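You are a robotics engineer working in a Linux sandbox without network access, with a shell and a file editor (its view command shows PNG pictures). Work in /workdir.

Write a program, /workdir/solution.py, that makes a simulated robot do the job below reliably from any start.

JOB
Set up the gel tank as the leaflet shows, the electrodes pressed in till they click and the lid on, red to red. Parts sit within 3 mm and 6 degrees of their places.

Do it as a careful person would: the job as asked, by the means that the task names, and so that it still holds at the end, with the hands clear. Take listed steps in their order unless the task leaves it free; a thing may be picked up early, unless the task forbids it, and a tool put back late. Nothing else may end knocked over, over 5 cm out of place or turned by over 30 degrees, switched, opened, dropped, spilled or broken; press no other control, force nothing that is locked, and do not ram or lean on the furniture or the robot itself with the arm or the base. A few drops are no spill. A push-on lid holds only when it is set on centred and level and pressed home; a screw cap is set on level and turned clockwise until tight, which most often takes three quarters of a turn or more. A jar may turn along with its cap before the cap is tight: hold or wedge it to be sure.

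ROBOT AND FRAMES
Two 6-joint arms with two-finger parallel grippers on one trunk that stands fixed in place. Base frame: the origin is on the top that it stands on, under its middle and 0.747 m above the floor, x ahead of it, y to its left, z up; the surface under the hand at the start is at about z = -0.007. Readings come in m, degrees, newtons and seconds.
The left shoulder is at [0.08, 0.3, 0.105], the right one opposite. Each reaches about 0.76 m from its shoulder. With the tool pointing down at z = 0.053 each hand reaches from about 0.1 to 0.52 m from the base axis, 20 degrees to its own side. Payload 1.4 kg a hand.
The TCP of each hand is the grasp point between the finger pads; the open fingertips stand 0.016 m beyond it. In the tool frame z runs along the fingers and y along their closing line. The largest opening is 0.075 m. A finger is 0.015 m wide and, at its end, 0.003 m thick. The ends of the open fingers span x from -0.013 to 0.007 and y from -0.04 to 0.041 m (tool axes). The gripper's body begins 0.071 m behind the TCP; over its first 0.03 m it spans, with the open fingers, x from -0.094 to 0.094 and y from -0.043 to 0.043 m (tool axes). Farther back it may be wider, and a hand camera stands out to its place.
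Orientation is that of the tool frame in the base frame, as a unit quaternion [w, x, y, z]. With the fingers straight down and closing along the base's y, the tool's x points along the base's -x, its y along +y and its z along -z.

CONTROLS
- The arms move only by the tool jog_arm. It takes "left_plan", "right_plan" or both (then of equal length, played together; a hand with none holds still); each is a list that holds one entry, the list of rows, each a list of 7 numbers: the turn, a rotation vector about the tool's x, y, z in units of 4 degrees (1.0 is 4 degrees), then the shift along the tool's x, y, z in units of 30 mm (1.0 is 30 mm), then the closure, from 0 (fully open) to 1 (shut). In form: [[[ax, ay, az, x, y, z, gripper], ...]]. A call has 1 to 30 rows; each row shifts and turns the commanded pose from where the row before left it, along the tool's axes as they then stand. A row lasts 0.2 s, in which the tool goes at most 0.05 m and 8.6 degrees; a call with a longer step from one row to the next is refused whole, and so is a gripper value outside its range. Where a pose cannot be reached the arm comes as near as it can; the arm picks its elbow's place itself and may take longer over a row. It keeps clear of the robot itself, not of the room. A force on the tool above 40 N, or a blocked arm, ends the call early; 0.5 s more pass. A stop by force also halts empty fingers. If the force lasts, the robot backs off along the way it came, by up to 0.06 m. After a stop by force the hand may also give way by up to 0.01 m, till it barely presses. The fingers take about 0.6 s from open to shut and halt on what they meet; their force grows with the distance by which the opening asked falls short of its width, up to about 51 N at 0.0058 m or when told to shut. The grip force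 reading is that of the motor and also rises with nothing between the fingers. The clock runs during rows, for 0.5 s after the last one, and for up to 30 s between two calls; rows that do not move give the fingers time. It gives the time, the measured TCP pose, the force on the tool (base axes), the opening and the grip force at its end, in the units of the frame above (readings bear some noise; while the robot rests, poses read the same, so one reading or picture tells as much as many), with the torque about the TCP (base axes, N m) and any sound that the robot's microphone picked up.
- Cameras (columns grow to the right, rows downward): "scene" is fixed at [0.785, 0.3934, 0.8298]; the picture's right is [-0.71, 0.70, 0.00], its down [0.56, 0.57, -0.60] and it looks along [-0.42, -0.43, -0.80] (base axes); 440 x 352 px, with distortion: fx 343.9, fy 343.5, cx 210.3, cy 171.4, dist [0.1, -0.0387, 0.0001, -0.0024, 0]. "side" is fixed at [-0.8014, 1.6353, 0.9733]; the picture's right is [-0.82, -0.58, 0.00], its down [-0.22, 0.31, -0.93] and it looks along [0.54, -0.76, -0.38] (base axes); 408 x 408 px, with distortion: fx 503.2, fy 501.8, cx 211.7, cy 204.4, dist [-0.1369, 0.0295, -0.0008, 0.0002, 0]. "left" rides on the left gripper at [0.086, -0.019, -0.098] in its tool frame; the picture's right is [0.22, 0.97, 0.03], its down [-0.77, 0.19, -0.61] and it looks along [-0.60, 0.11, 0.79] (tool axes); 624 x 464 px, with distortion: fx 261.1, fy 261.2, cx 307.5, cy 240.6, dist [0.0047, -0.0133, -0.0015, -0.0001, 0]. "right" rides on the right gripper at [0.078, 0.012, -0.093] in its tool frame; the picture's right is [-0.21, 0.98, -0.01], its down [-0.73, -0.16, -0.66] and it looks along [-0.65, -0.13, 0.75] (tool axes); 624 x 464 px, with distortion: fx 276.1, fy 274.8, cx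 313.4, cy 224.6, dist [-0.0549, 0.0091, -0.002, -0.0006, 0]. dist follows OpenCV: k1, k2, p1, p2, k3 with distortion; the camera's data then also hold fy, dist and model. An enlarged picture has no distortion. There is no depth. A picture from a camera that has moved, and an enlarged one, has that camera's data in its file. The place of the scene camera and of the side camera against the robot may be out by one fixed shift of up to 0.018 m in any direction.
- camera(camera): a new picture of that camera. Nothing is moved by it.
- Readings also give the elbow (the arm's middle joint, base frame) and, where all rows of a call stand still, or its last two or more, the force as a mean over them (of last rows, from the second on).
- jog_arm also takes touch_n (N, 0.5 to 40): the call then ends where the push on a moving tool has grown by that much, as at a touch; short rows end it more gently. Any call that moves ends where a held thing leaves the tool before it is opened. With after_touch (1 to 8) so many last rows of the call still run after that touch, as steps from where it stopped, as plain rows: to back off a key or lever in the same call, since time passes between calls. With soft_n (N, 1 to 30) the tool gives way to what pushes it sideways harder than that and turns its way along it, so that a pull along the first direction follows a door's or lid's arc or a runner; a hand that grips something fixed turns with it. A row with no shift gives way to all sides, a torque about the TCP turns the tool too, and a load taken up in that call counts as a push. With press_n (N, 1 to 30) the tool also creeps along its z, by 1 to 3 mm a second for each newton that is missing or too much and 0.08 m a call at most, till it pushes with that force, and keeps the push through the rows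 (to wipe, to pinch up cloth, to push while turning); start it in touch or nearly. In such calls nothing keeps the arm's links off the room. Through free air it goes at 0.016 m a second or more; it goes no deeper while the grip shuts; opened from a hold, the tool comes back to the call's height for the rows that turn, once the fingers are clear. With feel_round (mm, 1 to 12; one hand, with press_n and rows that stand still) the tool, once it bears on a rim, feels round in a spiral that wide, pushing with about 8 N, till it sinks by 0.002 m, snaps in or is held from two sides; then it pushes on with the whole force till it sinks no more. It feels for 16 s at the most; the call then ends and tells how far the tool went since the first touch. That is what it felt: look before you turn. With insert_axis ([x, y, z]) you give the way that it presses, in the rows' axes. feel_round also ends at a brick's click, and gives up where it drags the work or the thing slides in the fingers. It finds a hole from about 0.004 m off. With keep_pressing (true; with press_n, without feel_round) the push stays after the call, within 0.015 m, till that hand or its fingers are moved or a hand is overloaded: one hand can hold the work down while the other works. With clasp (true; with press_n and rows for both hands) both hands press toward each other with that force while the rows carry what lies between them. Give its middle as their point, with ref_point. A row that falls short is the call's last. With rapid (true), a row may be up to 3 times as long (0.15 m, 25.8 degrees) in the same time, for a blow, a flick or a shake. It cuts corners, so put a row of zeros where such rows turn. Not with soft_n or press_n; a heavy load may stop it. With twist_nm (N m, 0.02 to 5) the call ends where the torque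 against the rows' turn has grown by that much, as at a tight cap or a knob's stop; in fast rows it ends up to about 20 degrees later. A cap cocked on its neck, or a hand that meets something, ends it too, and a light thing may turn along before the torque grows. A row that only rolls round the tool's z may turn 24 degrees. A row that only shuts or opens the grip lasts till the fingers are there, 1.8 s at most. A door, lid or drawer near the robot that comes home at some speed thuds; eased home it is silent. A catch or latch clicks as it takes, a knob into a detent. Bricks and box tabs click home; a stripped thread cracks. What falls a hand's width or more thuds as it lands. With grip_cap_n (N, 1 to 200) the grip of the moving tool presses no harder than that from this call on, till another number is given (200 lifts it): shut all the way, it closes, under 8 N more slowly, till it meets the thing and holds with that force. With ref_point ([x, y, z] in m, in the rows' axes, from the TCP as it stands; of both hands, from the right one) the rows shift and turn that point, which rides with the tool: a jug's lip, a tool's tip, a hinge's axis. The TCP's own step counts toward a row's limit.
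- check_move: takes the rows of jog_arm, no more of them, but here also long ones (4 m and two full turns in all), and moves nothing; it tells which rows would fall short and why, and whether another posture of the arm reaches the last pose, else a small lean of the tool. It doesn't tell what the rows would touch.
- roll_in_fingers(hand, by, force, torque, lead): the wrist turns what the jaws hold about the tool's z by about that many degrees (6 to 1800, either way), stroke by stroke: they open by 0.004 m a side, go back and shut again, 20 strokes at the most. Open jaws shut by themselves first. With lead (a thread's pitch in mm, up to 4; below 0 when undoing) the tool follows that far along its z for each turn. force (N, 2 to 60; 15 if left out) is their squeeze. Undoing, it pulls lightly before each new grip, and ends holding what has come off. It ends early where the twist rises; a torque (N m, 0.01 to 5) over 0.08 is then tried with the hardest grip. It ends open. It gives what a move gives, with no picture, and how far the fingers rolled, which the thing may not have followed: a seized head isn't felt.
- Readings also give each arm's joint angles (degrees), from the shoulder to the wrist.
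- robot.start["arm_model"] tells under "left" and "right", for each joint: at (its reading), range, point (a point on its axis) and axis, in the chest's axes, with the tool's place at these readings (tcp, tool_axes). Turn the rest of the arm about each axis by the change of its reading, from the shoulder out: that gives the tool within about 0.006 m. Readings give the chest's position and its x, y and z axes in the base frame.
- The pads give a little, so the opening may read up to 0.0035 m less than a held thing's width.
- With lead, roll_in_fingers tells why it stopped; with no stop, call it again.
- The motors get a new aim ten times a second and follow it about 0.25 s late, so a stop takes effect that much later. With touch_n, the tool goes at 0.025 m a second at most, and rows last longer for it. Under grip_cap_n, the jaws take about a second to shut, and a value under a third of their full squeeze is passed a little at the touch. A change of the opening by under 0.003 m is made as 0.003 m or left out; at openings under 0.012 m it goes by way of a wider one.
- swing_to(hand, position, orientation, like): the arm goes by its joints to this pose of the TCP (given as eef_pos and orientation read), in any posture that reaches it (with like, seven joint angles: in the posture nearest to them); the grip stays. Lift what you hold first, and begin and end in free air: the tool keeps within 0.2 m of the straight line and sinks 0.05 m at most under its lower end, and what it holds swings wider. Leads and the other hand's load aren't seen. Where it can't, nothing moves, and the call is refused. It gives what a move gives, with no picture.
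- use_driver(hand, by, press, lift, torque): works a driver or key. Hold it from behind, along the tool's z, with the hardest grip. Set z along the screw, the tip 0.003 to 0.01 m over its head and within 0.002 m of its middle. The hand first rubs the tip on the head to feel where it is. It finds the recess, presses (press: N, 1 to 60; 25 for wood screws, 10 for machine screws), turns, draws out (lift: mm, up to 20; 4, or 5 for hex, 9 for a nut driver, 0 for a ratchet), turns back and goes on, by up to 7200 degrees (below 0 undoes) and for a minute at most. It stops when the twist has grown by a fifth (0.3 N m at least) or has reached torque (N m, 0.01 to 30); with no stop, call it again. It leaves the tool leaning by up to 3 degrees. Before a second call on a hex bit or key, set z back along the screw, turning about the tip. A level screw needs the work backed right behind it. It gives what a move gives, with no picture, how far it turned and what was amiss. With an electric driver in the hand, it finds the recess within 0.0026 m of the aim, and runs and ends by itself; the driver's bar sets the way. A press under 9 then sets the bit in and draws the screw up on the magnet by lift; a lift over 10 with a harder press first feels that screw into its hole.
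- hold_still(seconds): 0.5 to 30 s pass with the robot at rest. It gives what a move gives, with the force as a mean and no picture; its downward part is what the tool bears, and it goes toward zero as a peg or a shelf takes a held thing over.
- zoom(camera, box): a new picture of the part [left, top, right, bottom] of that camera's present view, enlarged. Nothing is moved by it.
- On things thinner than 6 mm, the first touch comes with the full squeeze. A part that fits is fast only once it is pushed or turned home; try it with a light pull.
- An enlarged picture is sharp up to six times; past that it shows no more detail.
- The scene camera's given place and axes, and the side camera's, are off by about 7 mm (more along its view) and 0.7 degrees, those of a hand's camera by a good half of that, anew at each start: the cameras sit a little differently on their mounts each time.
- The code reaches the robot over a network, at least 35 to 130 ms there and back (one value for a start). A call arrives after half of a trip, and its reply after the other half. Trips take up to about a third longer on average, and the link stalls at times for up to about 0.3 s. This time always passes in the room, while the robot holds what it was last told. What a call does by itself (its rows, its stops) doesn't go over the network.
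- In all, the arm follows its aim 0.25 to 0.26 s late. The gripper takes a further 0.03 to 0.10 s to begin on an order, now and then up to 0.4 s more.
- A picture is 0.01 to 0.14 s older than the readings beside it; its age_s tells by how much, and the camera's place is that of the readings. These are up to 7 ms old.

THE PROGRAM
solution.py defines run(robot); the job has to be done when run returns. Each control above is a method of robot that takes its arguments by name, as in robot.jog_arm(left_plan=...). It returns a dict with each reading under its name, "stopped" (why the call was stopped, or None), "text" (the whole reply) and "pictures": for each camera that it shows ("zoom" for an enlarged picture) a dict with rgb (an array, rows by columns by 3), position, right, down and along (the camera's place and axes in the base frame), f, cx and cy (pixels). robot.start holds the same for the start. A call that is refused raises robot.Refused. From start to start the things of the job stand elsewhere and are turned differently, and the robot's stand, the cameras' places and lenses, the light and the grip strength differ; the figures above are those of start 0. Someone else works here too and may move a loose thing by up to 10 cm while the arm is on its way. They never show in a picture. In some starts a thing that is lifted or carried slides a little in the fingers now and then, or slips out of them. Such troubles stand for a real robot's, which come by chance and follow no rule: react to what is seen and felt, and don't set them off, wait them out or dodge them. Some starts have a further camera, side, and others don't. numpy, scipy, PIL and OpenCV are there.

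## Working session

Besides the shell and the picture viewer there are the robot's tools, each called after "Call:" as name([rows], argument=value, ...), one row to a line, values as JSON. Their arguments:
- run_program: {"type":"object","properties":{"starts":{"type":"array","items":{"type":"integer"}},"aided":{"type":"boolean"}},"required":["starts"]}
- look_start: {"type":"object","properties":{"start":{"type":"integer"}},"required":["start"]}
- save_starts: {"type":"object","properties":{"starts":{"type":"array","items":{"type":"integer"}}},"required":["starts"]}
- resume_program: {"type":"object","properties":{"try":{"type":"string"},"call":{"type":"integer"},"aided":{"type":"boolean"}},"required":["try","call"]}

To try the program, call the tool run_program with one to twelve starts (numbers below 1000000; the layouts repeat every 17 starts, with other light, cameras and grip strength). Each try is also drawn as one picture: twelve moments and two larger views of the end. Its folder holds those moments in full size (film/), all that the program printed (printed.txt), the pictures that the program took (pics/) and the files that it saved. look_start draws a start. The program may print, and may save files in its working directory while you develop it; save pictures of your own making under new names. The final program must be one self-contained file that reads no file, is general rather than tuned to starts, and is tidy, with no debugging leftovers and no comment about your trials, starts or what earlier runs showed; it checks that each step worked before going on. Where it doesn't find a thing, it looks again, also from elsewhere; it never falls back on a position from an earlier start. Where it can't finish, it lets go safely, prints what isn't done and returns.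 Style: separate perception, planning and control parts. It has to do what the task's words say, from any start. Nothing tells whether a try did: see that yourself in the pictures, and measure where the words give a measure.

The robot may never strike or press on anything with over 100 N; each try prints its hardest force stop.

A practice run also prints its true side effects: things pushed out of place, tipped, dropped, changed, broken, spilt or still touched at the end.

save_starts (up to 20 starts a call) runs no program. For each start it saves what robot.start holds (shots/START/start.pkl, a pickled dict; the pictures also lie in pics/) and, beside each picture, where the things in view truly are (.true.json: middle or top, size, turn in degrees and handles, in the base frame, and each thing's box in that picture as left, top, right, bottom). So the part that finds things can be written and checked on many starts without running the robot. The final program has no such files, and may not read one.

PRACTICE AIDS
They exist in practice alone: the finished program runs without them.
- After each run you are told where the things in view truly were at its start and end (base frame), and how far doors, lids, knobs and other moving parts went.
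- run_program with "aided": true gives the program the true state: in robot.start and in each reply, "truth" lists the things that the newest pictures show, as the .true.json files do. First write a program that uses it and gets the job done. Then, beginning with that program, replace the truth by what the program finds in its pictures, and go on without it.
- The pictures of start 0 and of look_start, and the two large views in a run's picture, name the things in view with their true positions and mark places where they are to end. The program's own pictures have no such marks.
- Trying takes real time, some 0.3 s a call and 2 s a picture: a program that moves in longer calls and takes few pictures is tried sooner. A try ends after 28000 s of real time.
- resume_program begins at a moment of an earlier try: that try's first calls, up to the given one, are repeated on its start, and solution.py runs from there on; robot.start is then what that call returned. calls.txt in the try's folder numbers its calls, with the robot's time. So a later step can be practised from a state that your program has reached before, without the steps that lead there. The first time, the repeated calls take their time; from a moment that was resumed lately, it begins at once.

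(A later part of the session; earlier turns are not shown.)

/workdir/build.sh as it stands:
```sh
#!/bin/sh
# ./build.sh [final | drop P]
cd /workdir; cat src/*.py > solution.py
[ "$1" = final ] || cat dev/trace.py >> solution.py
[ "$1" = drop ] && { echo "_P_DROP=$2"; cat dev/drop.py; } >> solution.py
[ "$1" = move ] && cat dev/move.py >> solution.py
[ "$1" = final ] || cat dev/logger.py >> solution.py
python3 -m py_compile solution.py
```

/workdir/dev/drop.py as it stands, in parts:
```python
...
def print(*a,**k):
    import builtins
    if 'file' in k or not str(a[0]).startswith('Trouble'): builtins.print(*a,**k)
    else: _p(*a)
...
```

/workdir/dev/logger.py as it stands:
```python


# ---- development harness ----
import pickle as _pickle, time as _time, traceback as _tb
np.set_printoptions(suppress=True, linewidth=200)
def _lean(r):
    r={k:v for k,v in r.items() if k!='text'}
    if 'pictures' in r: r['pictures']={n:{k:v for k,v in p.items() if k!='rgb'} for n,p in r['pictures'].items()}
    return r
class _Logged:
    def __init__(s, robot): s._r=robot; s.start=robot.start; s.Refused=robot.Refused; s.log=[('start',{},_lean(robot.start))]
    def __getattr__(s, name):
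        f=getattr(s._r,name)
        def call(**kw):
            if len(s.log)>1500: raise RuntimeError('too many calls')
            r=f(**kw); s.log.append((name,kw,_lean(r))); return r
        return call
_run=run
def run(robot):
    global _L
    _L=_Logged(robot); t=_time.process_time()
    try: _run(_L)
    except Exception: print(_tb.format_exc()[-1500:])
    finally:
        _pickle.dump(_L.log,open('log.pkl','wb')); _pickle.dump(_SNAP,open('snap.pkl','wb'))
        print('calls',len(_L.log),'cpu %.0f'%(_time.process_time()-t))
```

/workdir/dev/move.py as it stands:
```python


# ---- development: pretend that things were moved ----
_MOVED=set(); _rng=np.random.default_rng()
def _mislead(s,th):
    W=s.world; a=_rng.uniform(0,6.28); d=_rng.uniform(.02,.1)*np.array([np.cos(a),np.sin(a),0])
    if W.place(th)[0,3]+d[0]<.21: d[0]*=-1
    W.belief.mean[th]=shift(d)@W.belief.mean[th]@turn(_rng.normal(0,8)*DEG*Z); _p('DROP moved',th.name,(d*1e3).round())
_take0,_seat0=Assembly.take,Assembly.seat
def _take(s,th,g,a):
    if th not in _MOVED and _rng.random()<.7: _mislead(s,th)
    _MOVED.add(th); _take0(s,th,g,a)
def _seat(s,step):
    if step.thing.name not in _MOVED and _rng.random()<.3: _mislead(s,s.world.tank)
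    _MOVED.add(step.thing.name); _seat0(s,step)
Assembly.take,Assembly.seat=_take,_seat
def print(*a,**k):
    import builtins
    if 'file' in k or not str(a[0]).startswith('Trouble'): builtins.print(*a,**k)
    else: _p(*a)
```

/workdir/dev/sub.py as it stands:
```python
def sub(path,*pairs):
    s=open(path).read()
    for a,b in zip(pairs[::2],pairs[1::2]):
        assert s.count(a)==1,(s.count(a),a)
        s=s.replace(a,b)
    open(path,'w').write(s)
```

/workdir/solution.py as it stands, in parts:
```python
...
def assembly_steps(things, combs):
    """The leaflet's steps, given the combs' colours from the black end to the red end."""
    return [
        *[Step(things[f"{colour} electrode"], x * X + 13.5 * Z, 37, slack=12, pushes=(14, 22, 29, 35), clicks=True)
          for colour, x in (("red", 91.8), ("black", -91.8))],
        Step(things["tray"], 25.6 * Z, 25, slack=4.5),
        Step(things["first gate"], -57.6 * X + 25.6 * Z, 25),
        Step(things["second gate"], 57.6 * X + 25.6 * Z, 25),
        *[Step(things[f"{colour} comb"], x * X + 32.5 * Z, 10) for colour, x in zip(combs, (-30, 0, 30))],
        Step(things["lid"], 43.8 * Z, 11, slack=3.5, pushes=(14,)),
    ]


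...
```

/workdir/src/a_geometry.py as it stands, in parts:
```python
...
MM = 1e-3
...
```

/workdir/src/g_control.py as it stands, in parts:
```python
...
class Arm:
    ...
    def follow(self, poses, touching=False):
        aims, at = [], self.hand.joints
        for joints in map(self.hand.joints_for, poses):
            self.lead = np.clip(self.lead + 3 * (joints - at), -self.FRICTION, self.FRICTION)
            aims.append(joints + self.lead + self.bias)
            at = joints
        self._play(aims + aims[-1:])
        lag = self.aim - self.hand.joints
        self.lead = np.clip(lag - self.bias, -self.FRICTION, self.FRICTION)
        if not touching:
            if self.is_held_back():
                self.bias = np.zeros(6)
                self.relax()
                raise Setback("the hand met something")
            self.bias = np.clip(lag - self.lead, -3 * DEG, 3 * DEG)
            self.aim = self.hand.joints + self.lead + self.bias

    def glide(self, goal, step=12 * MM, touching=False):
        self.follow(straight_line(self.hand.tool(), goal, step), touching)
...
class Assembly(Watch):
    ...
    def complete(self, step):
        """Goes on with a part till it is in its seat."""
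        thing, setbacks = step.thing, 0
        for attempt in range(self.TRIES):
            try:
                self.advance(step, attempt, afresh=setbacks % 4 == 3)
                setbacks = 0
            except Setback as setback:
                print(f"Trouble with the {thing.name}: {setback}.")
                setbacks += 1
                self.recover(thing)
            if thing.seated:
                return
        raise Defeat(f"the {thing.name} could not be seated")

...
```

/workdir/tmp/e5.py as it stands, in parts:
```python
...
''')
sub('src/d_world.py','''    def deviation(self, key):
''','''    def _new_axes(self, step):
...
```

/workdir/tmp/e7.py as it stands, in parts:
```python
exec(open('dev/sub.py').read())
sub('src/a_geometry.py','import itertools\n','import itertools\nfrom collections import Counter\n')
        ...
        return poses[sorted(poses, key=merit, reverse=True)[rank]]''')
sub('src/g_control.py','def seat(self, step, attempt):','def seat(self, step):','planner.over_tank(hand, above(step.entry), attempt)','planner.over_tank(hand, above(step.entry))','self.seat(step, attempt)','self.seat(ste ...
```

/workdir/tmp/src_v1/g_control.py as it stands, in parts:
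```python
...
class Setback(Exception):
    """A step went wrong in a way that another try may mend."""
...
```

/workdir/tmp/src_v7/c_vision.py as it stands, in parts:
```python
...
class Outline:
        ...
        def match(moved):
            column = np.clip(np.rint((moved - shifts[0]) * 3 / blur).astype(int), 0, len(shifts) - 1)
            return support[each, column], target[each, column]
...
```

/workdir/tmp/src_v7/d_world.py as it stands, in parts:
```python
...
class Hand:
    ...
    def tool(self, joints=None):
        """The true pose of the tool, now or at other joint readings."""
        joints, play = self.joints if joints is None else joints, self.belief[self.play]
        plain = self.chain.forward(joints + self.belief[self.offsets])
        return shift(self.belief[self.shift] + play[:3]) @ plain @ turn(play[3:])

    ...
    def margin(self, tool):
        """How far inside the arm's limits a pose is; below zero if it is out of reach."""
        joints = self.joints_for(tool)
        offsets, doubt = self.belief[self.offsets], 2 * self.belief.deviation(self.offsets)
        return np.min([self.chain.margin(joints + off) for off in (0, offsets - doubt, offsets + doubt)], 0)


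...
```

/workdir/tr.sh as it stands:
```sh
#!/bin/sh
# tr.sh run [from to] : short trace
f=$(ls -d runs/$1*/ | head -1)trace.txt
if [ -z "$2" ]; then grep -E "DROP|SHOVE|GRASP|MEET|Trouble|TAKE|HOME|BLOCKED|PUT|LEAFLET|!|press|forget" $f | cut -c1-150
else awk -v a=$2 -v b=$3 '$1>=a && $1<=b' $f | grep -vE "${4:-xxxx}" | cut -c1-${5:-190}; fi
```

```bash
cd /workdir; for d in runs/031*; do echo $d $(grep -c DROP $d/trace.txt) $(grep -c "GRASP.*rim" $d/trace.txt); grep Trouble $d/trace.txt | grep -v ": drop" | sed 's/Trouble with the //' | tr '\n' ';'; echo; done; grep -E "blue" runs/031_start94/trace.txt | grep -E "found|SHOVE|GRASP|DROP" | cut -c1-120
```

```text
runs/031_start90 9 4
82 red electrode: the fingers landed on something.;98 red electrode: the fingers landed on something.;112 red electrode: it can't be gripped as it lies.;415 first gate: the first gate isn't where it was.;
runs/031_start91 6 2

runs/031_start92 8 0
150 tray: the tray isn't where it was.;275 first gate: the tank isn't where it was.;314 second gate: the second gate isn't where it was.;327 second gate: the second gate isn't where it was.;
runs/031_start93 9 1

runs/031_start94 9 3
556 blue comb: the hand met something.;572 blue comb: it can't be gripped as it lies.;583 blue comb: the hand met something.;585 blue comb: the hand met something.;587 blue comb: the hand met something.;589 blue comb: the hand met something.;591 blue comb: the hand met something.;595 blue comb: the blue comb isn't where it was.;603 blue comb: it can't be gripped as it lies.;628 blue comb: it can't be gripped as it lies.;640 blue comb: the hand met something.;640 Trouble SKIP the blue comb could not be seated;
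21   found blue comb [ 289. -421.   -2.] -175 up [0. 0. 1.]
470 DROP blue comb 9 22
550   found blue comb [ 138. -401.   -3.] -132 up [-1.    0.01 -0.  ]
553 SHOVE blue comb ('left', array([  88., -374.,    8.]), array([35.,  0.,  0.]))
556 SHOVE blue comb ('left', array([  88., -376.,    8.]), array([30.,  0.,  0.]))
575   found blue comb [ 137. -399.   -1.] -132 up [-1.   -0.03  0.  ]
580 SHOVE blue comb ('left', array([ 107., -352.,    8.]), array([35.,  0.,  0.]))
583 SHOVE blue comb ('left', array([  91., -370.,    8.]), array([35.,  0.,  0.]))
585 SHOVE blue comb ('left', array([  89., -372.,    8.]), array([30.,  0.,  0.]))
587 SHOVE blue comb ('left', array([  96., -364.,    8.]), array([30.,  0.,  0.]))
589 SHOVE blue comb ('left', array([ 105., -355.,    9.]), array([35.,  0.,  0.]))
591 SHOVE blue comb ('left', array([ 103., -356.,    8.]), array([35.,  0.,  0.]))
598   found blue comb [ 137. -399.    2.] -132 up [-0.99 -0.03 -0.17]
603 SHOVE blue comb None
605   found blue comb [ 136. -399.    3.] -132 up [-0.96 -0.07 -0.28]
610 SHOVE blue comb ('left', array([  86., -375.,    4.]), array([40.,  0.,  0.]))
631   found blue comb [ 137. -399.    2.] -132 up [-0.95 -0.12 -0.28]
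636 SHOVE blue comb ('left', array([  98., -362.,    5.]), array([30.,  0.,  0.]))
```

```bash
cd /workdir; ./tr.sh 031_start94 552 575 | cut -c1-230; ./tr.sh 031_start94 470 551 'move|zoom' | cut -c1-60 | tr '\n' ';' | cut -c1-900
```

```text
552   move r 11 [ 270. -285.  141.] err [-1.6 -1.   0.4 -0.3  0.4 -0.1] f [1.2, 0.2, 0.9]  
553    look r tank+0.63/211(1.0,0.2) blue+0.57/74(6.3,1.9) green+0.41/39(0.7,0.4) orang+0.42/44(0.6,0.6)
553 SHOVE blue comb ('left', array([  88., -374.,    8.]), array([35.,  0.,  0.]))
554   move r 9 [ 280. -300.  250.] err [ 0.3 -1.6 -1.1 -0.4  0.2 -0.4] f [-0.1, 0.1, 0.1]  
556   ! follow Setback('the hand met something')
556 Trouble with the blue comb: the hand met something.
556 SHOVE blue comb ('left', array([  88., -376.,    8.]), array([30.,  0.,  0.]))
557   move l 26 [  96. -348.  114.] err [136.9  78.2  40.4   4.1   9.8  19.2] f [-0.4, 4.3, -0.3]  
558    look l tank+0.49/160(3.8,0.6) blue+0.61/18(4.4,0.9) green+0.38/35(4.8,2.3) orang+0.43/43(2.0,1.1)
559    zoom l blue+0.72/28(2.0,0.3)
560   move l 16 [  87. -376.  117.] err [132.4  86.1  28.6   8.4   9.2  17.2] f [1.2, 7.7, -1.4]  
561    look l tank+0.45/144(3.2,0.1) blue+0.63/36(3.7,1.3) green+0.36/36(4.9,2.1) orang+0.42/41(2.4,0.6)
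562    zoom l blue+0.69/50(1.8,0.3)
563   move l 17 [  87. -376.   28.] err [135.4  87.7 117.8   1.5   7.8  17.6] f [4.1, 3.4, 0.2]  
564   move l 17 [  87. -376.   28.] err [135.3  87.6 117.8   1.5   7.8  17.6] f [2.4, 3.8, 0.5]  
565   move l 17 [  87. -376.   28.] err [135.3  87.6 117.8   1.5   7.8  17.6] f [3.4, 3.2, 0.3]  
566   move l 17 [  87. -376.   28.] err [135.3  87.6 117.8   1.5   7.8  17.6] f [2.9, 2.8, -0.8]  
567   move l 17 [  87. -376.   28.] err [135.3  87.6 117.8   1.5   7.8  17.6] f [3.7, 4.5, 0.8]  
568   move l 17 [  87. -376.   28.] err [135.2  87.6 117.8   1.5   7.8  17.6] f [3.3, 4.1, 1.0]  
570   move l 54 [  87. -376.    6.] err [135.2  87.6 139.8   1.5   7.8  17.6] f [2.5, 3.4, -0.9]  
572   move l 1 [ 320. -197.  257.] err [10.2 10.8 10.9 -0.8  0.4  0.6] f [-2.4, 1.7, -0.2]  
572   forget blue comb 3 [ 137. -399.   -1.]
572 Trouble with the blue comb: it can't be gripped as it lies.
573   move l 18 [280. 300. 250.] err [-7.5 16.2 -4.8  2.1  3.9 -0.9] f [-0.7, -0.1, 0.6]  
574   move r 18 [ 155. -464.  141.] err [-2.5 -0.1 -0.6  0.2  0.2  0.1] f [-0.1, 0.7, 0.0]  
575    look r green+0.53/46(1.3,0.3) orang+0.48/46(14.3,3.4)
575   found blue comb [ 137. -399.   -1.] -132 up [-1.   -0.03  0.  ]
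470 DROP blue comb 9 22;471 Trouble with the blue comb: drop.;472   forget blue comb 28 [ 313. -332.  105.];474    look r tank+0.54/186(1.8,0.4) green+0.47/56(2.0,1.1) ;476    look r tank+0.44/171(2.4,0.9) green+0.46/55(0.6,0.8) ;478    look r tank+0.55/185(1.1,0.2) green+0.46/51(1.4,1.7) ;480    look r green+0.46/45(43.5,11.1) orang+0.48/35(3.3,1.0;482    look r tank+0.54/180(1.5,0.4) green+0.49/53(0.9,0.7) ;484    look r ;486    look r green+0.46/39(2.6,0.7) orang+0.51/41(1.0,1.2);488    look r tank+0.58/185(0.6,0.3) lid+0.65/55(1.0,0.7) gr;490    look r tank+0.52/175(0.4,0.2) green-0.32/42 orang+0.4;492    look r tank+0.52/167(1.1,0.3) green+0.39/43(1.4,0.7) ;494    look r blue-0.19/62 tank+0.56/158(0.8,0.2) lid+0.62/1;496    look r blue-0.24/22 tank+0.56/178(0.5,0.2) green+0.48;498    look r blue-0.22/52 green+0.47/54(0.2,0.8) orang+0.50;500    look r ;502    look r green+0.61/15(1.9
```

View /workdir/runs/031_start94/film.png

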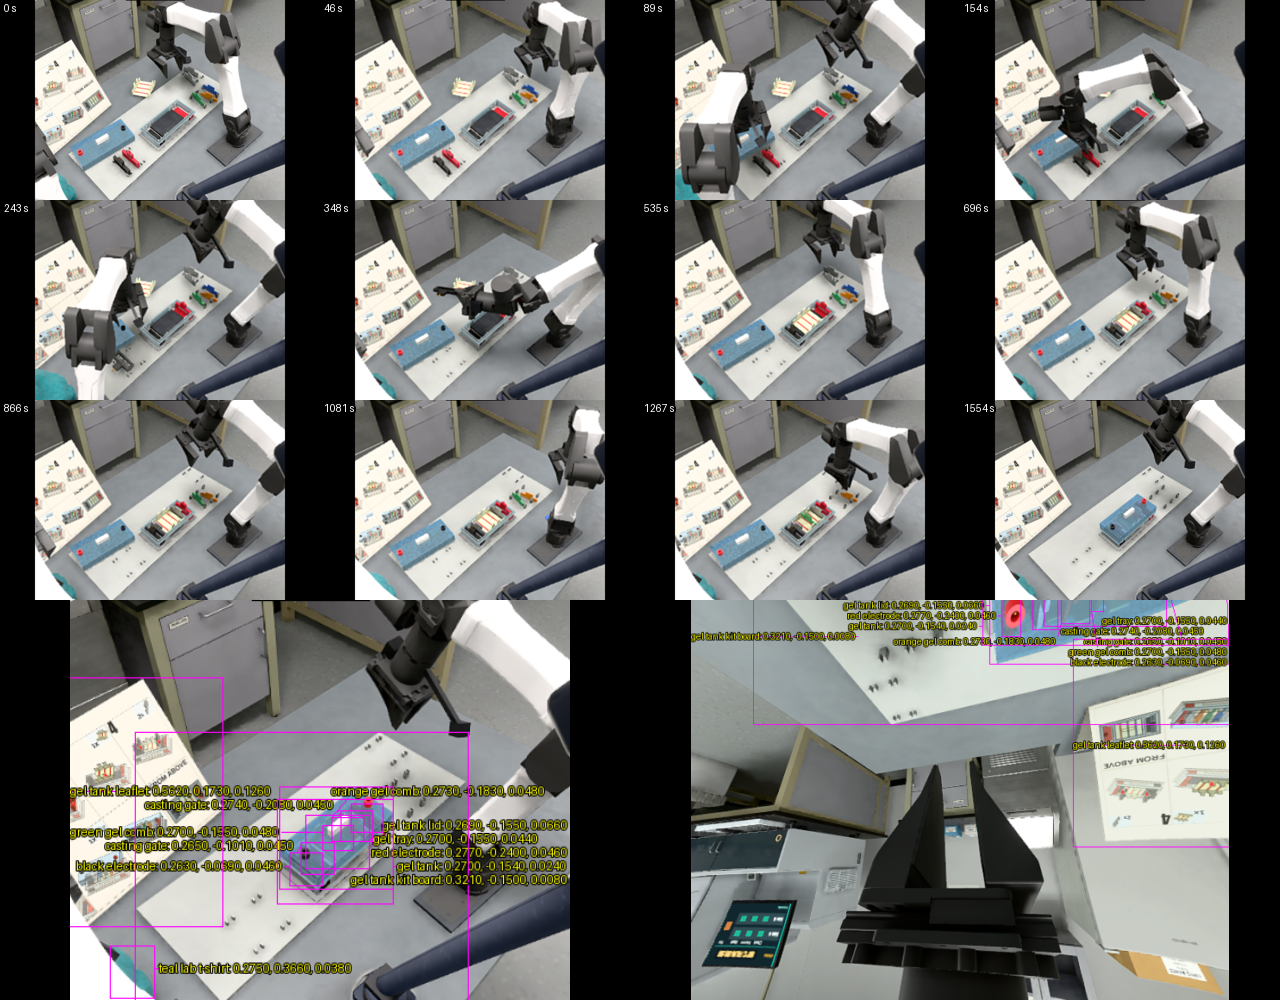

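```bash
cd /workdir; export OMP_NUM_THREADS=1; python3 - <<'E'
import glob,re
import numpy as np
m={'l':[], 'r':[]}; big=[]
for f in sorted(glob.glob('runs/02[489]_*/trace.txt')+glob.glob('runs/03*/trace.txt')):
    for l in open(f):
        g=re.match(r'\d+ +move (.) \d+ \[(.*?)\] err \[(.*?)\]',l)
        if g and 'start94' not in f:
            m[g[1]].append(float(g[2].split()[1])); e=np.linalg.norm(np.array(g[3].split(),float)[:3])
            if e>22: big.append((f[5:16],l.split()[0],round(e)))
print(sorted(m['l'])[:8],sorted(m['r'])[-8:]); print(big)
E
sed -n 1,140p src/c_vision.py
```

```text
[-85.0, -84.0, -84.0, -84.0, -84.0, -84.0, -84.0, -84.0] [134.0, 134.0, 134.0, 134.0, 134.0, 134.0, 134.0, 135.0]
[]


# ==================================================================================================
# Perception: models in a single picture
# ==================================================================================================

# Turns red, green and blue into brightness and two colour differences.
OPPONENT = np.array([[.4, .4, .4], [.71, -.71, 0], [-.41, -.41, .82]], np.float32)

# Hue with its tolerance (degrees), and the ranges of saturation and of brightness against the table.
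ANY = (0, 9)
COLOURS = {
    "red": (0, 22, (.2, 1), ANY), "orange": (30, 18, (.25, 1), ANY), "green": (125, 40, (.25, 1), ANY),
    "blue": (222, 28, (.28, 1), ANY), "tinted": (208, 25, (.12, .6), ANY), "cream": (0, 180, (0, .3), ANY),
    "grey": (0, 180, (0, .16), (.33, 9)), "black": (0, 180, (0, .5), (0, .6)),
}


class Picture:
    """A camera's picture with its lens. Points are given in the camera's axes."""

    DIRECTIONS = 12

    def __init__(self, data, white=None):
        self.rgb = np.ascontiguousarray(data["rgb"])
        self.size = np.array(self.rgb.shape[1::-1])
        self.focal = np.array([data["f"], data.get("fy", data["f"])], float)
        self.centre = np.array([data["cx"], data["cy"]], float)
        self.distortion = np.array(data.get("dist", np.zeros(5)), float)
        axes = np.transpose([data["right"], data["down"], data["along"]])
        self.place = pose(Rotation.from_matrix(axes).as_matrix(), data["position"])
        self.white = self._table_colour() if white is None else white

    def _table_colour(self):
        pixels = self.rgb[::4, ::4].reshape(-1, 3) + 1.
        level = pixels.mean(1)
        lit = pixels[(level >= np.median(level) * .8) & (pixels.max(1) < 250)]
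        lit = lit if len(lit) > 100 else pixels
        return np.median(lit / lit.mean(1, keepdims=True), axis=0) * np.percentile(level, 70)

    def white_in(self, enlarged, box):
        """The table's colour in an enlargement of a box, which has a colour cast of its own."""
        left, top, right, bottom = box
        own, other = (cv2.resize(rgb, (32, 24), interpolation=cv2.INTER_AREA).reshape(-1, 3) + 1.
                      for rgb in (self.rgb[top:bottom, left:right], np.ascontiguousarray(enlarged)))
        lit = (np.maximum(own, other).max(1) < 250) & (own.min(1) > 40)
        return self.white * (np.median(other[lit] / own[lit], axis=0) if lit.sum() > 20 else 1)

    def project(self, points):
        x, y = np.moveaxis(np.clip(points[..., :2] / np.maximum(points[..., 2:], 1e-4), -9, 9), -1, 0)
        k1, k2, p1, p2 = self.distortion[:4]
        square = np.minimum(x * x + y * y, 3)
        gain = 1 + square * (k1 + k2 * square)
        bent = [x * gain + 2 * p1 * x * y + p2 * (square + 2 * x * x),
                y * gain + 2 * p2 * x * y + p1 * (square + 2 * y * y)]
        return np.stack(bent, -1) * self.focal + self.centre

    def rays(self, pixels):
        rays = np.ones((*pixels.shape[:-1], 3))
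        rays[..., :2] = (pixels - self.centre) / self.focal
        for _ in range(12):
            rays[..., :2] += .7 * (pixels - self.project(rays)) / self.focal
        return rays

    def holds(self, pixels, border=3):
        return ((pixels > border) & (pixels < self.size - 1 - border)).all(-1)

    def index(self, pixels):
        column, row = np.moveaxis(np.clip(np.rint(pixels), 0, self.size - 1).astype(int), -1, 0)
        return row, column

    @cached_property
    def smooth(self):
        return cv2.GaussianBlur(self.rgb.astype(np.float32), (0, 0), .6)

    @cached_property
    def opponent(self):
        return self.smooth @ OPPONENT.T

    @cached_property
    def hsv(self):
        return cv2.cvtColor((self.smooth / self.white + .05).astype(np.float32), cv2.COLOR_RGB2HSV)

    def is_coloured(self, colour, pixels=None):
        """Which of the pixels, or of all pixels, have this colour."""
        middle, tolerance, (least, most), (darkest, brightest) = COLOURS[colour]
        hsv = self.hsv if pixels is None else self.hsv[self.index(pixels)]
        hue, saturation, value = np.moveaxis(hsv, -1, 0)
        return ((abs((hue - middle + 180) % 360 - 180) <= tolerance) & (saturation >= least)
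                & (saturation <= most) & (value >= darkest) & (value <= brightest))

    @cached_property
    def segments(self):
        """The ends of the straight lines in the picture."""
        darkest = (self.smooth * (self.white.min() / self.white)).min(2).astype(np.uint8)
        found = cv2.createLineSegmentDetector(cv2.LSD_REFINE_STD, 1., .6, 1.2).detect(darkest)[0]
        ends = np.zeros((0, 2, 2)) if found is None else found.reshape(-1, 2, 2).astype(float)
        return ends[norm(ends[:, 1] - ends[:, 0], axis=1) > 5]

    def direction_bin(self, vectors):
        return np.rint(bearing(vectors) / np.pi * self.DIRECTIONS).astype(int) % self.DIRECTIONS

    @cached_property
    def line_nearness(self):
        """For each direction a map that is 1 on lines running that way and fades off them."""
        angles = bearing(self.segments[:, 1] - self.segments[:, 0])
        maps = []
        for direction in np.arange(self.DIRECTIONS) * np.pi / self.DIRECTIONS:
            canvas = np.ones(self.rgb.shape[:2], np.uint8)
            lines = self.segments[abs(np.sin(angles - direction)) < .3]
            cv2.polylines(canvas, list(np.rint(lines).astype(np.int32)), False, 0)
            maps.append(1 / (1 + (np.minimum(cv2.distanceTransform(canvas, cv2.DIST_L2, 3), 99) / 2) ** 3))
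        return np.array(maps)


def cast(scene, rays):
    """Where rays from the camera enter the solids of a scene (shapes with poses), and their paints."""
    depths = [shape.hits(-place[:3, 3] @ place[:3, :3], rays @ place[:3, :3]) for shape, place in scene]
    return np.concatenate(depths, 1), np.concatenate([shape.paint for shape, _ in scene])


def transparency(scene, points):
    """How much of each point's light gets through the scene to the camera."""
    depth, paint = cast(scene, points)
    return np.where(depth < 1, 1 - RGBA[paint, 3], 1).prod(1)


def shade(scene, rays):
    """The plain colours that the scene shows along rays, and how far off its nearest surface is."""
    depth, paint = cast(scene, rays)
    distance = np.minimum(depth.min(1) * norm(rays, axis=1), 1)
    colour, light, each = np.zeros((len(rays), 3)), np.ones((len(rays), 1)), np.arange(len(rays))
    for _ in range(4):
        nearest = depth.argmin(1)
        layer = RGBA[np.where(np.isfinite(depth[each, nearest]), paint[nearest], 0)]
        depth[each, nearest] = np.inf
        colour += light * layer[:, 3:] * layer[:, :3]
        light = light * (1 - layer[:, 3:])
    return colour, distance
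```

```bash
cd /workdir; export OMP_NUM_THREADS=1; cat > tmp/e8.py <<'E'
exec(open('dev/sub.py').read())
sub('src/d_world.py','''        """How far inside the arm's limits a pose is; below zero if it is out of reach."""''',
'''        """How far inside the arm's limits a pose is; below zero out of reach, or close to the other arm."""''',
'''        return np.min([self.chain.margin(joints + off) for off in (0, offsets - doubt, offsets + doubt)], 0)''',
'''        margins = [self.chain.margin(joints + off) for off in (0, offsets - doubt, offsets + doubt)]
        return np.min([*margins, 20 * (tool[..., 1, 3] * np.sign(self.chain.foot[1]) + 200 * MM)], 0)''')
sub('src/g_control.py','''                raise Setback("the hand met something")
''','''                raise Setback("the hand met something")
            if norm((poses[-1] - self.hand.tool())[:3, 3]) > 50 * MM:
                self.aim, self.bias = self.hand.joints, np.zeros(6)
                raise Setback("the arm can't get there")
''')
E
python3 tmp/e8.py; sed -n 140,365p src/c_vision.py
```

```text
class Outline:
    """The pieces of a shape's edges that should show in a picture, and the edges found near them."""

    MOST_PIECES = 700

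    def __init__(self, picture, shape, place, others):
        self.picture, scene, pieces = picture, [(shape, place), *others], shape.samples
        to_eye = inv(place)[:3, 3] - pieces.point
        first, second = ((normal * to_eye).sum(1) > 0 for normal in (pieces.first, pieces.second))
        chosen = np.flatnonzero(np.where(pieces.smooth, first ^ second, first | second)
                                & picture.holds(picture.project(apply(place, pieces.point))))
        chosen = chosen[np.linspace(0, len(chosen) - 1, min(len(chosen), self.MOST_PIECES)).astype(int)]
        light = transparency(scene, apply(place, (pieces.point + .2 * MM * pieces.outward)[chosen]))
        chosen, light = chosen[light > .4], light[light > .4]
        self.pieces = pieces = pieces[chosen]
        points = apply(place, pieces.point)
        aside = unit(np.cross(points, pieces.tangent @ place[:3, :3].T)) * points[:, 2:] / picture.focal[0]
        (left, left_depth), (right, right_depth) = shade(scene, points + aside), shade(scene, points - aside)
        self.contrast = (left - right) @ OPPONENT.T
        self.move_to(place)
        opacity = RGBA[pieces.paint, 3]
        least = (.35 + .4 * ((abs(left_depth - right_depth) > 12 * MM) & (opacity > .5))) * light
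        plainness = np.clip(norm(self.contrast, axis=1) / .35, least, 1)
        self.weight = plainness * np.minimum(self.lengths / 5, 1) * opacity * np.where(pieces.tiny, .35, 1)
        # Shade and glare can undo a moderate difference in brightness, but hardly one in colour.
        self.contrast[:, 0] -= np.clip(self.contrast[:, 0], -.35, .35)

    def move_to(self, place):
        """Projects the pieces; slope tells how a twist of the shape shifts each across itself."""
        points, step = apply(place, self.pieces.point), 1e-5
        self.pixels = self.picture.project(points)
        gradient = np.stack([self.picture.project(points + step * axis) - self.pixels
                             for axis in place[:3, :3].T], -1) / step
        along = np.einsum("nij,nj->ni", gradient, self.pieces.tangent)
        self.lengths, self.along = norm(along, axis=1) * self.pieces.length, unit(along)
        self.across = self.along[:, ::-1] * [-1, 1]
        linear = np.einsum("ni,nij->nj", self.across, gradient)
        self.slope = np.c_[linear, np.cross(self.pieces.point, linear)]

    def search(self, reach):
        """Finds the strongest edges of fitting contrast within reach pixels of each piece."""
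        steps = np.arange(-reach - 2, reach + 3)
        grid = (self.pixels[:, None, None] + self.across[:, None, None] * steps[:, None]
                + self.along[:, None, None] * np.array([-1.5, 0, 1.5])[:, None, None])
        values = cv2.remap(self.picture.opponent, grid.reshape(len(grid), -1, 2).astype(np.float32), None,
                           cv2.INTER_LINEAR, borderMode=cv2.BORDER_REPLICATE).reshape(len(grid), 3, -1, 3)
        profile = values.mean(1)
        rise = (profile[:, 2:] - profile[:, :-2]) / 2
        power = (rise ** 2).sum(-1)
        squareness = power / (power + (((values[:, 2] - values[:, 0])[:, 1:-1] / 3) ** 2).sum(-1) + 1e-6)
        expected = norm(self.contrast, axis=1, keepdims=True)
        agreeing = np.maximum(np.einsum("ndc,nc->nd", rise, unit(self.contrast)), 0)
        response = np.where(expected > .17, agreeing, np.sqrt(power))
        before, at, after = response[:, :-2], response[:, 1:-1], response[:, 2:]
        peak = (at > before) & (at >= after)
        offset = steps[2:-2] + peak * (before - after) / np.minimum(2 * (before - 2 * at + after), -1e-6)
        faint = 1.5 + .012 * profile[:, 2:-2, 0] + 2 * expected
        strength = peak * at ** 2 / (at ** 2 + faint ** 2) * squareness[:, 1:-1] ** 3
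        best = np.argsort(-strength, axis=1)[:, :reach // 2 + 2]
        self.strength, self.offset = (np.take_along_axis(v, best, 1).astype(np.float32)
                                      for v in (strength, offset))
        self.reach = reach

    def matcher(self, blur):
        """A function from the pieces' shifts to their support and to the edges that give it."""
        shifts = np.arange(-self.reach - 3 * blur, self.reach + 3 * blur, blur / 3, dtype=np.float32)
        pull = self.strength[:, None] * np.exp(-.5 * ((shifts[:, None] - self.offset[:, None]) / blur) ** 2)
        support, target = pull.max(2), np.take_along_axis(self.offset, pull.argmax(2), 1)
        each = np.arange(len(support))

        def match(moved):
            column = np.clip(np.rint((moved - shifts[0]) * 3 / blur).astype(int), 0, len(shifts) - 1)
            return support[each, column], target[each, column]
        return match


@dataclass
class Fit:
    """A shape's pose in a camera's axes, the twist by which the edges alone would correct it, how
    firmly they fix it, the share of the outline that was found, and how much outline there was."""

    place: np.ndarray
    pull: np.ndarray
    information: np.ndarray
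    quality: float
    extent: float


def best_twist(outline, twists, offset, stiffness):
    """Climbs from many twists towards the edges, held back by a prior, and keeps the best."""
    weight = outline.weight * min(1, 60 / outline.weight.sum())
    squares = (outline.slope[:, :, None] * outline.slope[:, None]).reshape(-1, 36)

    def ranked(candidates, match):
        strain = np.einsum("ki,ij,kj->k", candidates + offset, stiffness, candidates + offset)
        return candidates[np.argsort(strain / 4 - match(candidates @ outline.slope.T)[0] @ weight)]

    for blur, count in ((max(1.5, outline.reach / 6), 40), (max(1.1, outline.reach / 14), 15), (.8, 5)):
        match = outline.matcher(blur)
        twists = ranked(twists, match)[:count]
        for _ in range(4):
            support, target = match(twists @ outline.slope.T)
            trust = support * weight * 2 / blur ** 2
            wanted = (trust * target) @ outline.slope - stiffness @ offset
            twists = np.linalg.solve((trust @ squares).reshape(-1, 6, 6) + stiffness, wanted[..., None])[..., 0]
    return ranked(twists, match)[0], match


def fit_shape(picture, shape, guess, doubt, others):
    """Fits a shape to the picture's edges near a guess with covariance doubt; None if out of sight."""
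    place, outline, reach = guess, None, 0
    random = np.random.default_rng(0)
    for widening, count in ((1.5, 1200), (.15, 300), (.02, 100)):
        if outline is None or reach > 8:
            outline = Outline(picture, shape, place, others)
            if outline.weight.sum() < 5:
                return None
        outline.move_to(place)
        swing = np.sqrt(np.einsum("ni,ij,nj->n", outline.slope, doubt, outline.slope))
        reach = max(3, reach // 3) if reach else int(np.clip(2.5 * np.percentile(swing, 80) + 2, 4, 40))
        outline.search(reach)
        twists = random.multivariate_normal(np.zeros(6), doubt * widening, min(count, reach ** 3 // 8))
        twists[0] = 0
        step, match = best_twist(outline, twists, between(guess, place), inv(doubt))
        place = place @ twist(step)
    support, target = match(outline.slope @ step)
    extent = outline.weight.sum()
    trust = 3 * support * outline.weight * min(1, 60 / extent)
    information = outline.slope.T @ (outline.slope * trust[:, None]) + inv(spread(50, 30))
    pull = np.linalg.solve(information, outline.slope.T @ (trust * (target - outline.slope @ step)))
    ways = outline.across.T * outline.weight
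    weakest_way = np.linalg.eigvals(inv(ways @ outline.across + np.eye(2)) @ (ways * support) @ outline.across)
    quality = (support @ outline.weight / extent + weakest_way.real.min()) / 2
    return Fit(place, pull, information, quality, extent)


def colour_match(picture, thing, places):
    """For each pose the share of the thing's marks that have their colour, in the worst colour."""
    shares = []
    for colour, points in thing.marks.items():
        pixels = picture.project(apply(places, points * MM))
        shares.append((picture.is_coloured(colour, pixels) & picture.holds(pixels)).mean(-1))
    return np.min(shares, axis=0)


def poses_on_lines(lines, eye, shape, resting):
    """All poses, shifted and turned on the table from resting, that put a long edge on a line.
    Each line is given by the rays from the eye to its ends."""
    lines = np.r_[lines, lines[:, ::-1]]
    edges = apply(resting, np.array([edge[:2] for edge in shape.edges]))
    lengths = norm((edges[:, 1] - edges[:, 0])[:, :2], axis=1)
    angles, origins = [], []
    for k in np.flatnonzero(lengths > .28 * lengths.max()):
        seen, own = (eye + lines * (edges[k, :, 2:] - eye[2]) / lines[..., 2:]) @ [1, 1j, 0], edges[k] @ [1, 1j, 0]
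        seen = seen[abs(abs(seen[:, 1] - seen[:, 0]) / lengths[k] - .85) < .35]
        angle = np.angle((seen[:, 1] - seen[:, 0]) / (own[1] - own[0]))
        for mix in np.linspace([1, 0], [0, 1], max(3, int(lengths[k] / .025))):
            angles.append(angle)
            origins.append(seen @ mix - np.exp(1j * angle) * (own @ mix))
    angles, origins = np.concatenate(angles), np.concatenate(origins)
    return pose(about(Z, angles), np.outer(origins.real, X) + np.outer(origins.imag, Y)) @ resting


def line_match(picture, shape, places, count):
    """For each pose the share of so many pieces of the shape's outline that lie on lines of the picture."""
    pieces = shape.samples[np.linspace(0, len(shape.samples) - 1, count).astype(int)]
    to_eye = inv(places)[:, None, :3, 3] - pieces.point
    first, second = ((normal * to_eye).sum(-1) > 0 for normal in (pieces.first, pieces.second))
    pixels = picture.project(apply(places, pieces.point))
    runs = picture.project(apply(places, pieces.point + pieces.tangent * pieces.length[:, None])) - pixels
    weight = norm(runs, axis=-1) * ((first ^ second) + .4 * (first & second & ~pieces.smooth))
    near = picture.line_nearness[(picture.direction_bin(runs), *picture.index(pixels))]
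    return (near * weight * picture.holds(pixels)).sum(1) / (weight.sum(1) + 1e-9)


def face_match(picture, shape, places, count):
    """For each pose how well a flat shape stands out all round, in one colour, from what lies beside it."""
    inside, outside = (picture.opponent[picture.index(picture.project(apply(places, points[:count])))]
                       for points in shape.fringe)
    colour = np.median(inside, axis=1, keepdims=True)
    within, without = norm(inside - colour, axis=-1), norm(outside - colour, axis=-1)
    return np.clip((without - within) / (without + within + 10), 0, 1).mean(1)


def best_matches(picture, thing, places, most, pieces=150, fallen=False):
    """So many of the poses that match the thing's colours best, ranked by colours and lines together,
    with their scores. A drab part has to show a face: seen edge-on it looks like any straight edge."""
    if thing.is_drab:
        places = places[abs((unit(places[:, :3, 3]) * places[:, :3, 0]).sum(1)) > .23]
    colours = colour_match(picture, thing, places)
    best = np.argsort(-colours, kind="stable")[:min(most, (colours > .2).sum())]
    scores = line_match(picture, thing.shape, places[best], pieces) * np.minimum(colours[best] + .4, 1)
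    if fallen and thing.has_bright_face:
        scores = (scores + 2 * face_match(picture, thing.shape, places[best], pieces // 2) * colours[best] ** .5) / 2
    ranks = np.argsort(-scores)
    return places[best[ranks]], scores[ranks]


def distinct(places, scores, count):
    """The first few of some ranked poses that differ from each other and match at all."""
    places, chosen = places[scores > .22], []
    while len(chosen) < count and len(places):
        best = places[0]
        chosen.append(best)
        alike = abs((places[:, :3, :2] * best[:3, :2]).sum(1)).min(1) > np.cos(8 * DEG)
        places = places[~alike | (norm(places[:, :3, 3] - best[:3, 3], axis=1) > 6 * MM)]
    return np.reshape(chosen, (-1, 4, 4))


def fallen_matches(picture, thing, batches):
    """Like best_matches for many batches of rough poses: the best are varied by chance, less and less."""
    random, ranked = np.random.default_rng(0), partial(best_matches, picture, thing, fallen=True)
    rough = [ranked(random.permutation(places), 2500, pieces=30) for places in batches]
    places, scores = map(np.concatenate, zip(*rough))
    places, scores = ranked(places[np.argsort(-scores)[:4000]], 4000)
    for size in (1, .6, .3):
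        seeds = distinct(places, scores, 60)
        steps = random.normal(size=(50, 6)) * size * np.repeat([2 * MM, 5 * DEG], 3)
        varied = seeds[:, None] @ np.array([np.eye(4), *map(twist, steps)])
        places, scores = ranked(varied.reshape(-1, 4, 4), 4000)
    return places, scores
```

```bash
cd /workdir; export OMP_NUM_THREADS=1; cat runs/02[489]_*/trace.txt | awk '/TAKE/{t=$3" "$4} /heard/{match($0,/heard[^,}]*/); print t, substr($0,RSTART,RLENGTH)}' | sort | uniq -c; cat runs/02[489]_*/trace.txt | grep "press.*snap" | awk '{print $3}' | sort | uniq -c; ./build.sh; sed -i 's/slack=3.5, pushes=(14,))/slack=3.5, pushes=(14,22,29,33))/; s/25, slack=4.5)/25, slack=4.5, pushes=(14,))/; s/25.6 \* Z, 25),/25.6 * Z, 25, pushes=(14,28)),/; s/32.5 \* Z, 10)/32.5 * Z, 10, pushes=(14,28))/' solution.py; grep -n "pushes=(" solution.py
```

```text
     30 black electrode heard': 'snap'
     30 red electrode heard': 'snap'
     49 (14,)
      3 (22,)
1326:        *[Step(things[f"{colour} electrode"], x * X + 13.5 * Z, 37, slack=12, pushes=(14, 22, 29, 35), clicks=True)
1328:        Step(things["tray"], 25.6 * Z, 25, slack=4.5, pushes=(14,)),
1329:        Step(things["first gate"], -57.6 * X + 25.6 * Z, 25, pushes=(14,28)),
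1330:        Step(things["second gate"], 57.6 * X + 25.6 * Z, 25, pushes=(14,28)),
1331:        *[Step(things[f"{colour} comb"], x * X + 32.5 * Z, 10, pushes=(14,28)) for colour, x in zip(combs, (-30, 0, 30))],
1332:        Step(things["lid"], 43.8 * Z, 11, slack=3.5, pushes=(14,22,29,33)),
```

Call:
run_program(starts=[70], aided=true)

```text
start 70: the program ran to its end; ended at 435 s after 377 calls; force stops 0; side effects: none; picture: runs/032_start70/film.png
truly, at the start (base frame, m): gel tray middle [0.427, -0.318, 0.02], turned -170.0 degrees; casting gate middle [0.373, -0.47, 0.021], turned 89.0 degrees; casting gate middle [0.384, -0.51, 0.021], turned 62.0 degrees; blue gel comb middle [0.249, -0.453, 0.022], turned -91.0 degrees; green gel comb middle [0.251, -0.367, 0.022], turned 89.0 degrees; orange gel comb middle [0.265, -0.385, 0.018], turned 89.0 degrees; gel tank lid middle [0.38, 0.031, 0.025], turned 97.0 degrees; black electrode middle [0.261, 0.054, 0.033], turned -91.0 degrees; red electrode middle [0.259, -0.008, 0.033], turned 89.0 degrees; teal lab t-shirt middle [0.322, 0.327, 0.037], its own corners (two of the hem, then the upper outer ends) [[0.366, 0.424, -0.007], [0.348, 0.393, -0.007], [0.285, 0.425, 0.022], [0.298, 0.424, -0.005]], the middle of its top edge [0.3, 0.27, 0.07], 13% lying open; gel tank leaflet middle [0.579, 0.097, 0.124], turned -94.0 degrees
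truly, at the end (base frame, m): gel tray middle [0.262, -0.19, 0.043], turned -91.0 degrees; casting gate middle [0.264, -0.135, 0.044], turned 89.0 degrees; casting gate middle [0.261, -0.245, 0.044], turned 88.0 degrees; blue gel comb middle [0.263, -0.162, 0.046], turned -91.0 degrees; green gel comb middle [0.262, -0.191, 0.046], turned 88.0 degrees; orange gel comb middle [0.262, -0.219, 0.046], turned 89.0 degrees; gel tank lid middle [0.261, -0.191, 0.065], turned -91.0 degrees; black electrode middle [0.264, -0.103, 0.045], turned -91.0 degrees; red electrode middle [0.26, -0.277, 0.045], turned 89.0 degrees; teal lab t-shirt middle [0.322, 0.326, 0.035], its own corners (two of the hem, then the upper outer ends) [[0.366, 0.424, -0.007], [0.348, 0.393, -0.007], [0.285, 0.424, 0.021], [0.298, 0.423, -0.005]], the middle of its top edge [0.298, 0.263, 0.064], 13% lying open; gel tank middle [0.262, -0.19, 0.023], turned -91.0 degrees; gel tank kit board middle [0.314, -0.191, 0.006], turned -91.0 degrees; gel tank leaflet middle [0.579, 0.097, 0.124], turned -94.0 degrees
calls 378 cpu 39
```

```bash
cd /workdir; export OMP_NUM_THREADS=1; grep -c heard runs/032_start70/trace.txt; grep -h LEAFLET runs/0[23]*/trace.txt | cut -d' ' -f2- | sort | uniq -c; ./build.sh final; awk 'length>120{print FILENAME": "FNR": "$0}' src/*.py; python3 -m pyflakes solution.py 2>&1 | head; python3 - <<'E'
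import re,ast
s=open('solution.py').read()
for n in ast.walk(ast.parse(s)):
    if isinstance(n,(ast.FunctionDef,ast.ClassDef)) and len(re.findall(r'\b'+n.name+r'\b',s))<2: print('unused',n.name)
    if isinstance(n,ast.FunctionDef):
        names=[x.id for x in ast.walk(n) if isinstance(x,ast.Name) and isinstance(x.ctx,ast.Load)]
        for a in [a.arg for a in n.args.args]+[x.id for x in ast.walk(n) if isinstance(x,ast.Name) and isinstance(x.ctx,ast.Store)]:
            if a not in names and a not in('_','self'): print('unused var',n.name,a)
for c in set(re.findall(r'\b[A-Z_]{3,}\b',s)):
    if len(re.findall(r'\b'+c+r'\b',s))<2 and 'cv2.'+c not in s: print('const',c)
E
grep -n "#" solution.py | grep -v "====\|----"; cat dev/view.py | head -20; grep -n "LEAFLET" runs/029_start8[1-5]/trace.txt
```

```text
2
     57 LEAFLET ['blue', 'green', 'orange']
src/g_control.py: 173:                 if world.detect(hand, self.picture, thing, stray * (thing in sought)) and self.look_closely(hand, thing):
python3.13: No module named pyflakes
unused __getitem__
23:# Geometry
157:# Models of the kit and of the hand
160:# Red, green, blue and opacity.
444:# Perception: models in a single picture
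447:# Turns red, green and blue into brightness and two colour differences.
450:# Hue with its tolerance (degrees), and the ranges of saturation and of brightness against the table.
606:        # Shade and glare can undo a moderate difference in brightness, but hardly one in colour.
806:# Perception: one belief about the things and the arms
1263:# Perception: the leaflet
1289:# Planning
1297:# A hand that takes a part over comes straight from so many millimetres off, with this gap to each finger.
1696:# Control
1932:    # Where to aim next (millimetres along and across the tank) while a part lands on an edge.
# view.py run cols scale idx... (o suffix = overlay)
exec(open('dev/off.py').read())
run=glob.glob(f'runs/{sys.argv[1]}')[0][5:]; L=load(run); S=pickle.load(open(f'runs/{run}/snap.pkl','rb')); K=make_kit(); ims=[]
for a in sys.argv[4:]:
    i=int(a.rstrip('o')); d=list(L[i][2]['pictures'].values())[0]; P=Picture(d); im=P.rgb[...,::-1].copy()
    if a.endswith('o') and i in S:
        s=S[i]; K['tank'].shape=Shape(s.get('tank',K['tank'].shape.drawing)); tool=inv(s['mount']); tool[:3,3]/=s['scale']
        for n,T in s['things'].items():
            o=Outline(P,K[n].shape,T,[(finger_shape(round(s['opening']/MM),round(s['scale'],2)),tool)]+[(K[m].shape,U) for m,U in s['things'].items() if m!=n])
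            for u,v in zip(o.pixels,o.along): cv2.line(im,tuple(((u-v)*16).astype(int)),tuple(((u+v)*16).astype(int)),(0,255,255) if n in s['ok'] else (255,0,255),1,cv2.LINE_AA,4)
    cv2.putText(im,a,(5,25),0,.8,(0,0,255),2); ims.append(im)
mont(ims,'tmp/m.png',int(sys.argv[2]),float(sys.argv[3]))
runs/029_start81/trace.txt:44:40 LEAFLET ['blue', 'green', 'orange']
runs/029_start82/trace.txt:44:40 LEAFLET ['blue', 'green', 'orange']
runs/029_start83/trace.txt:52:47 LEAFLET ['blue', 'green', 'orange']
runs/029_start84/trace.txt:53:49 LEAFLET ['blue', 'green', 'orange']
runs/029_start85/trace.txt:45:57 LEAFLET ['blue', 'green', 'orange']
```

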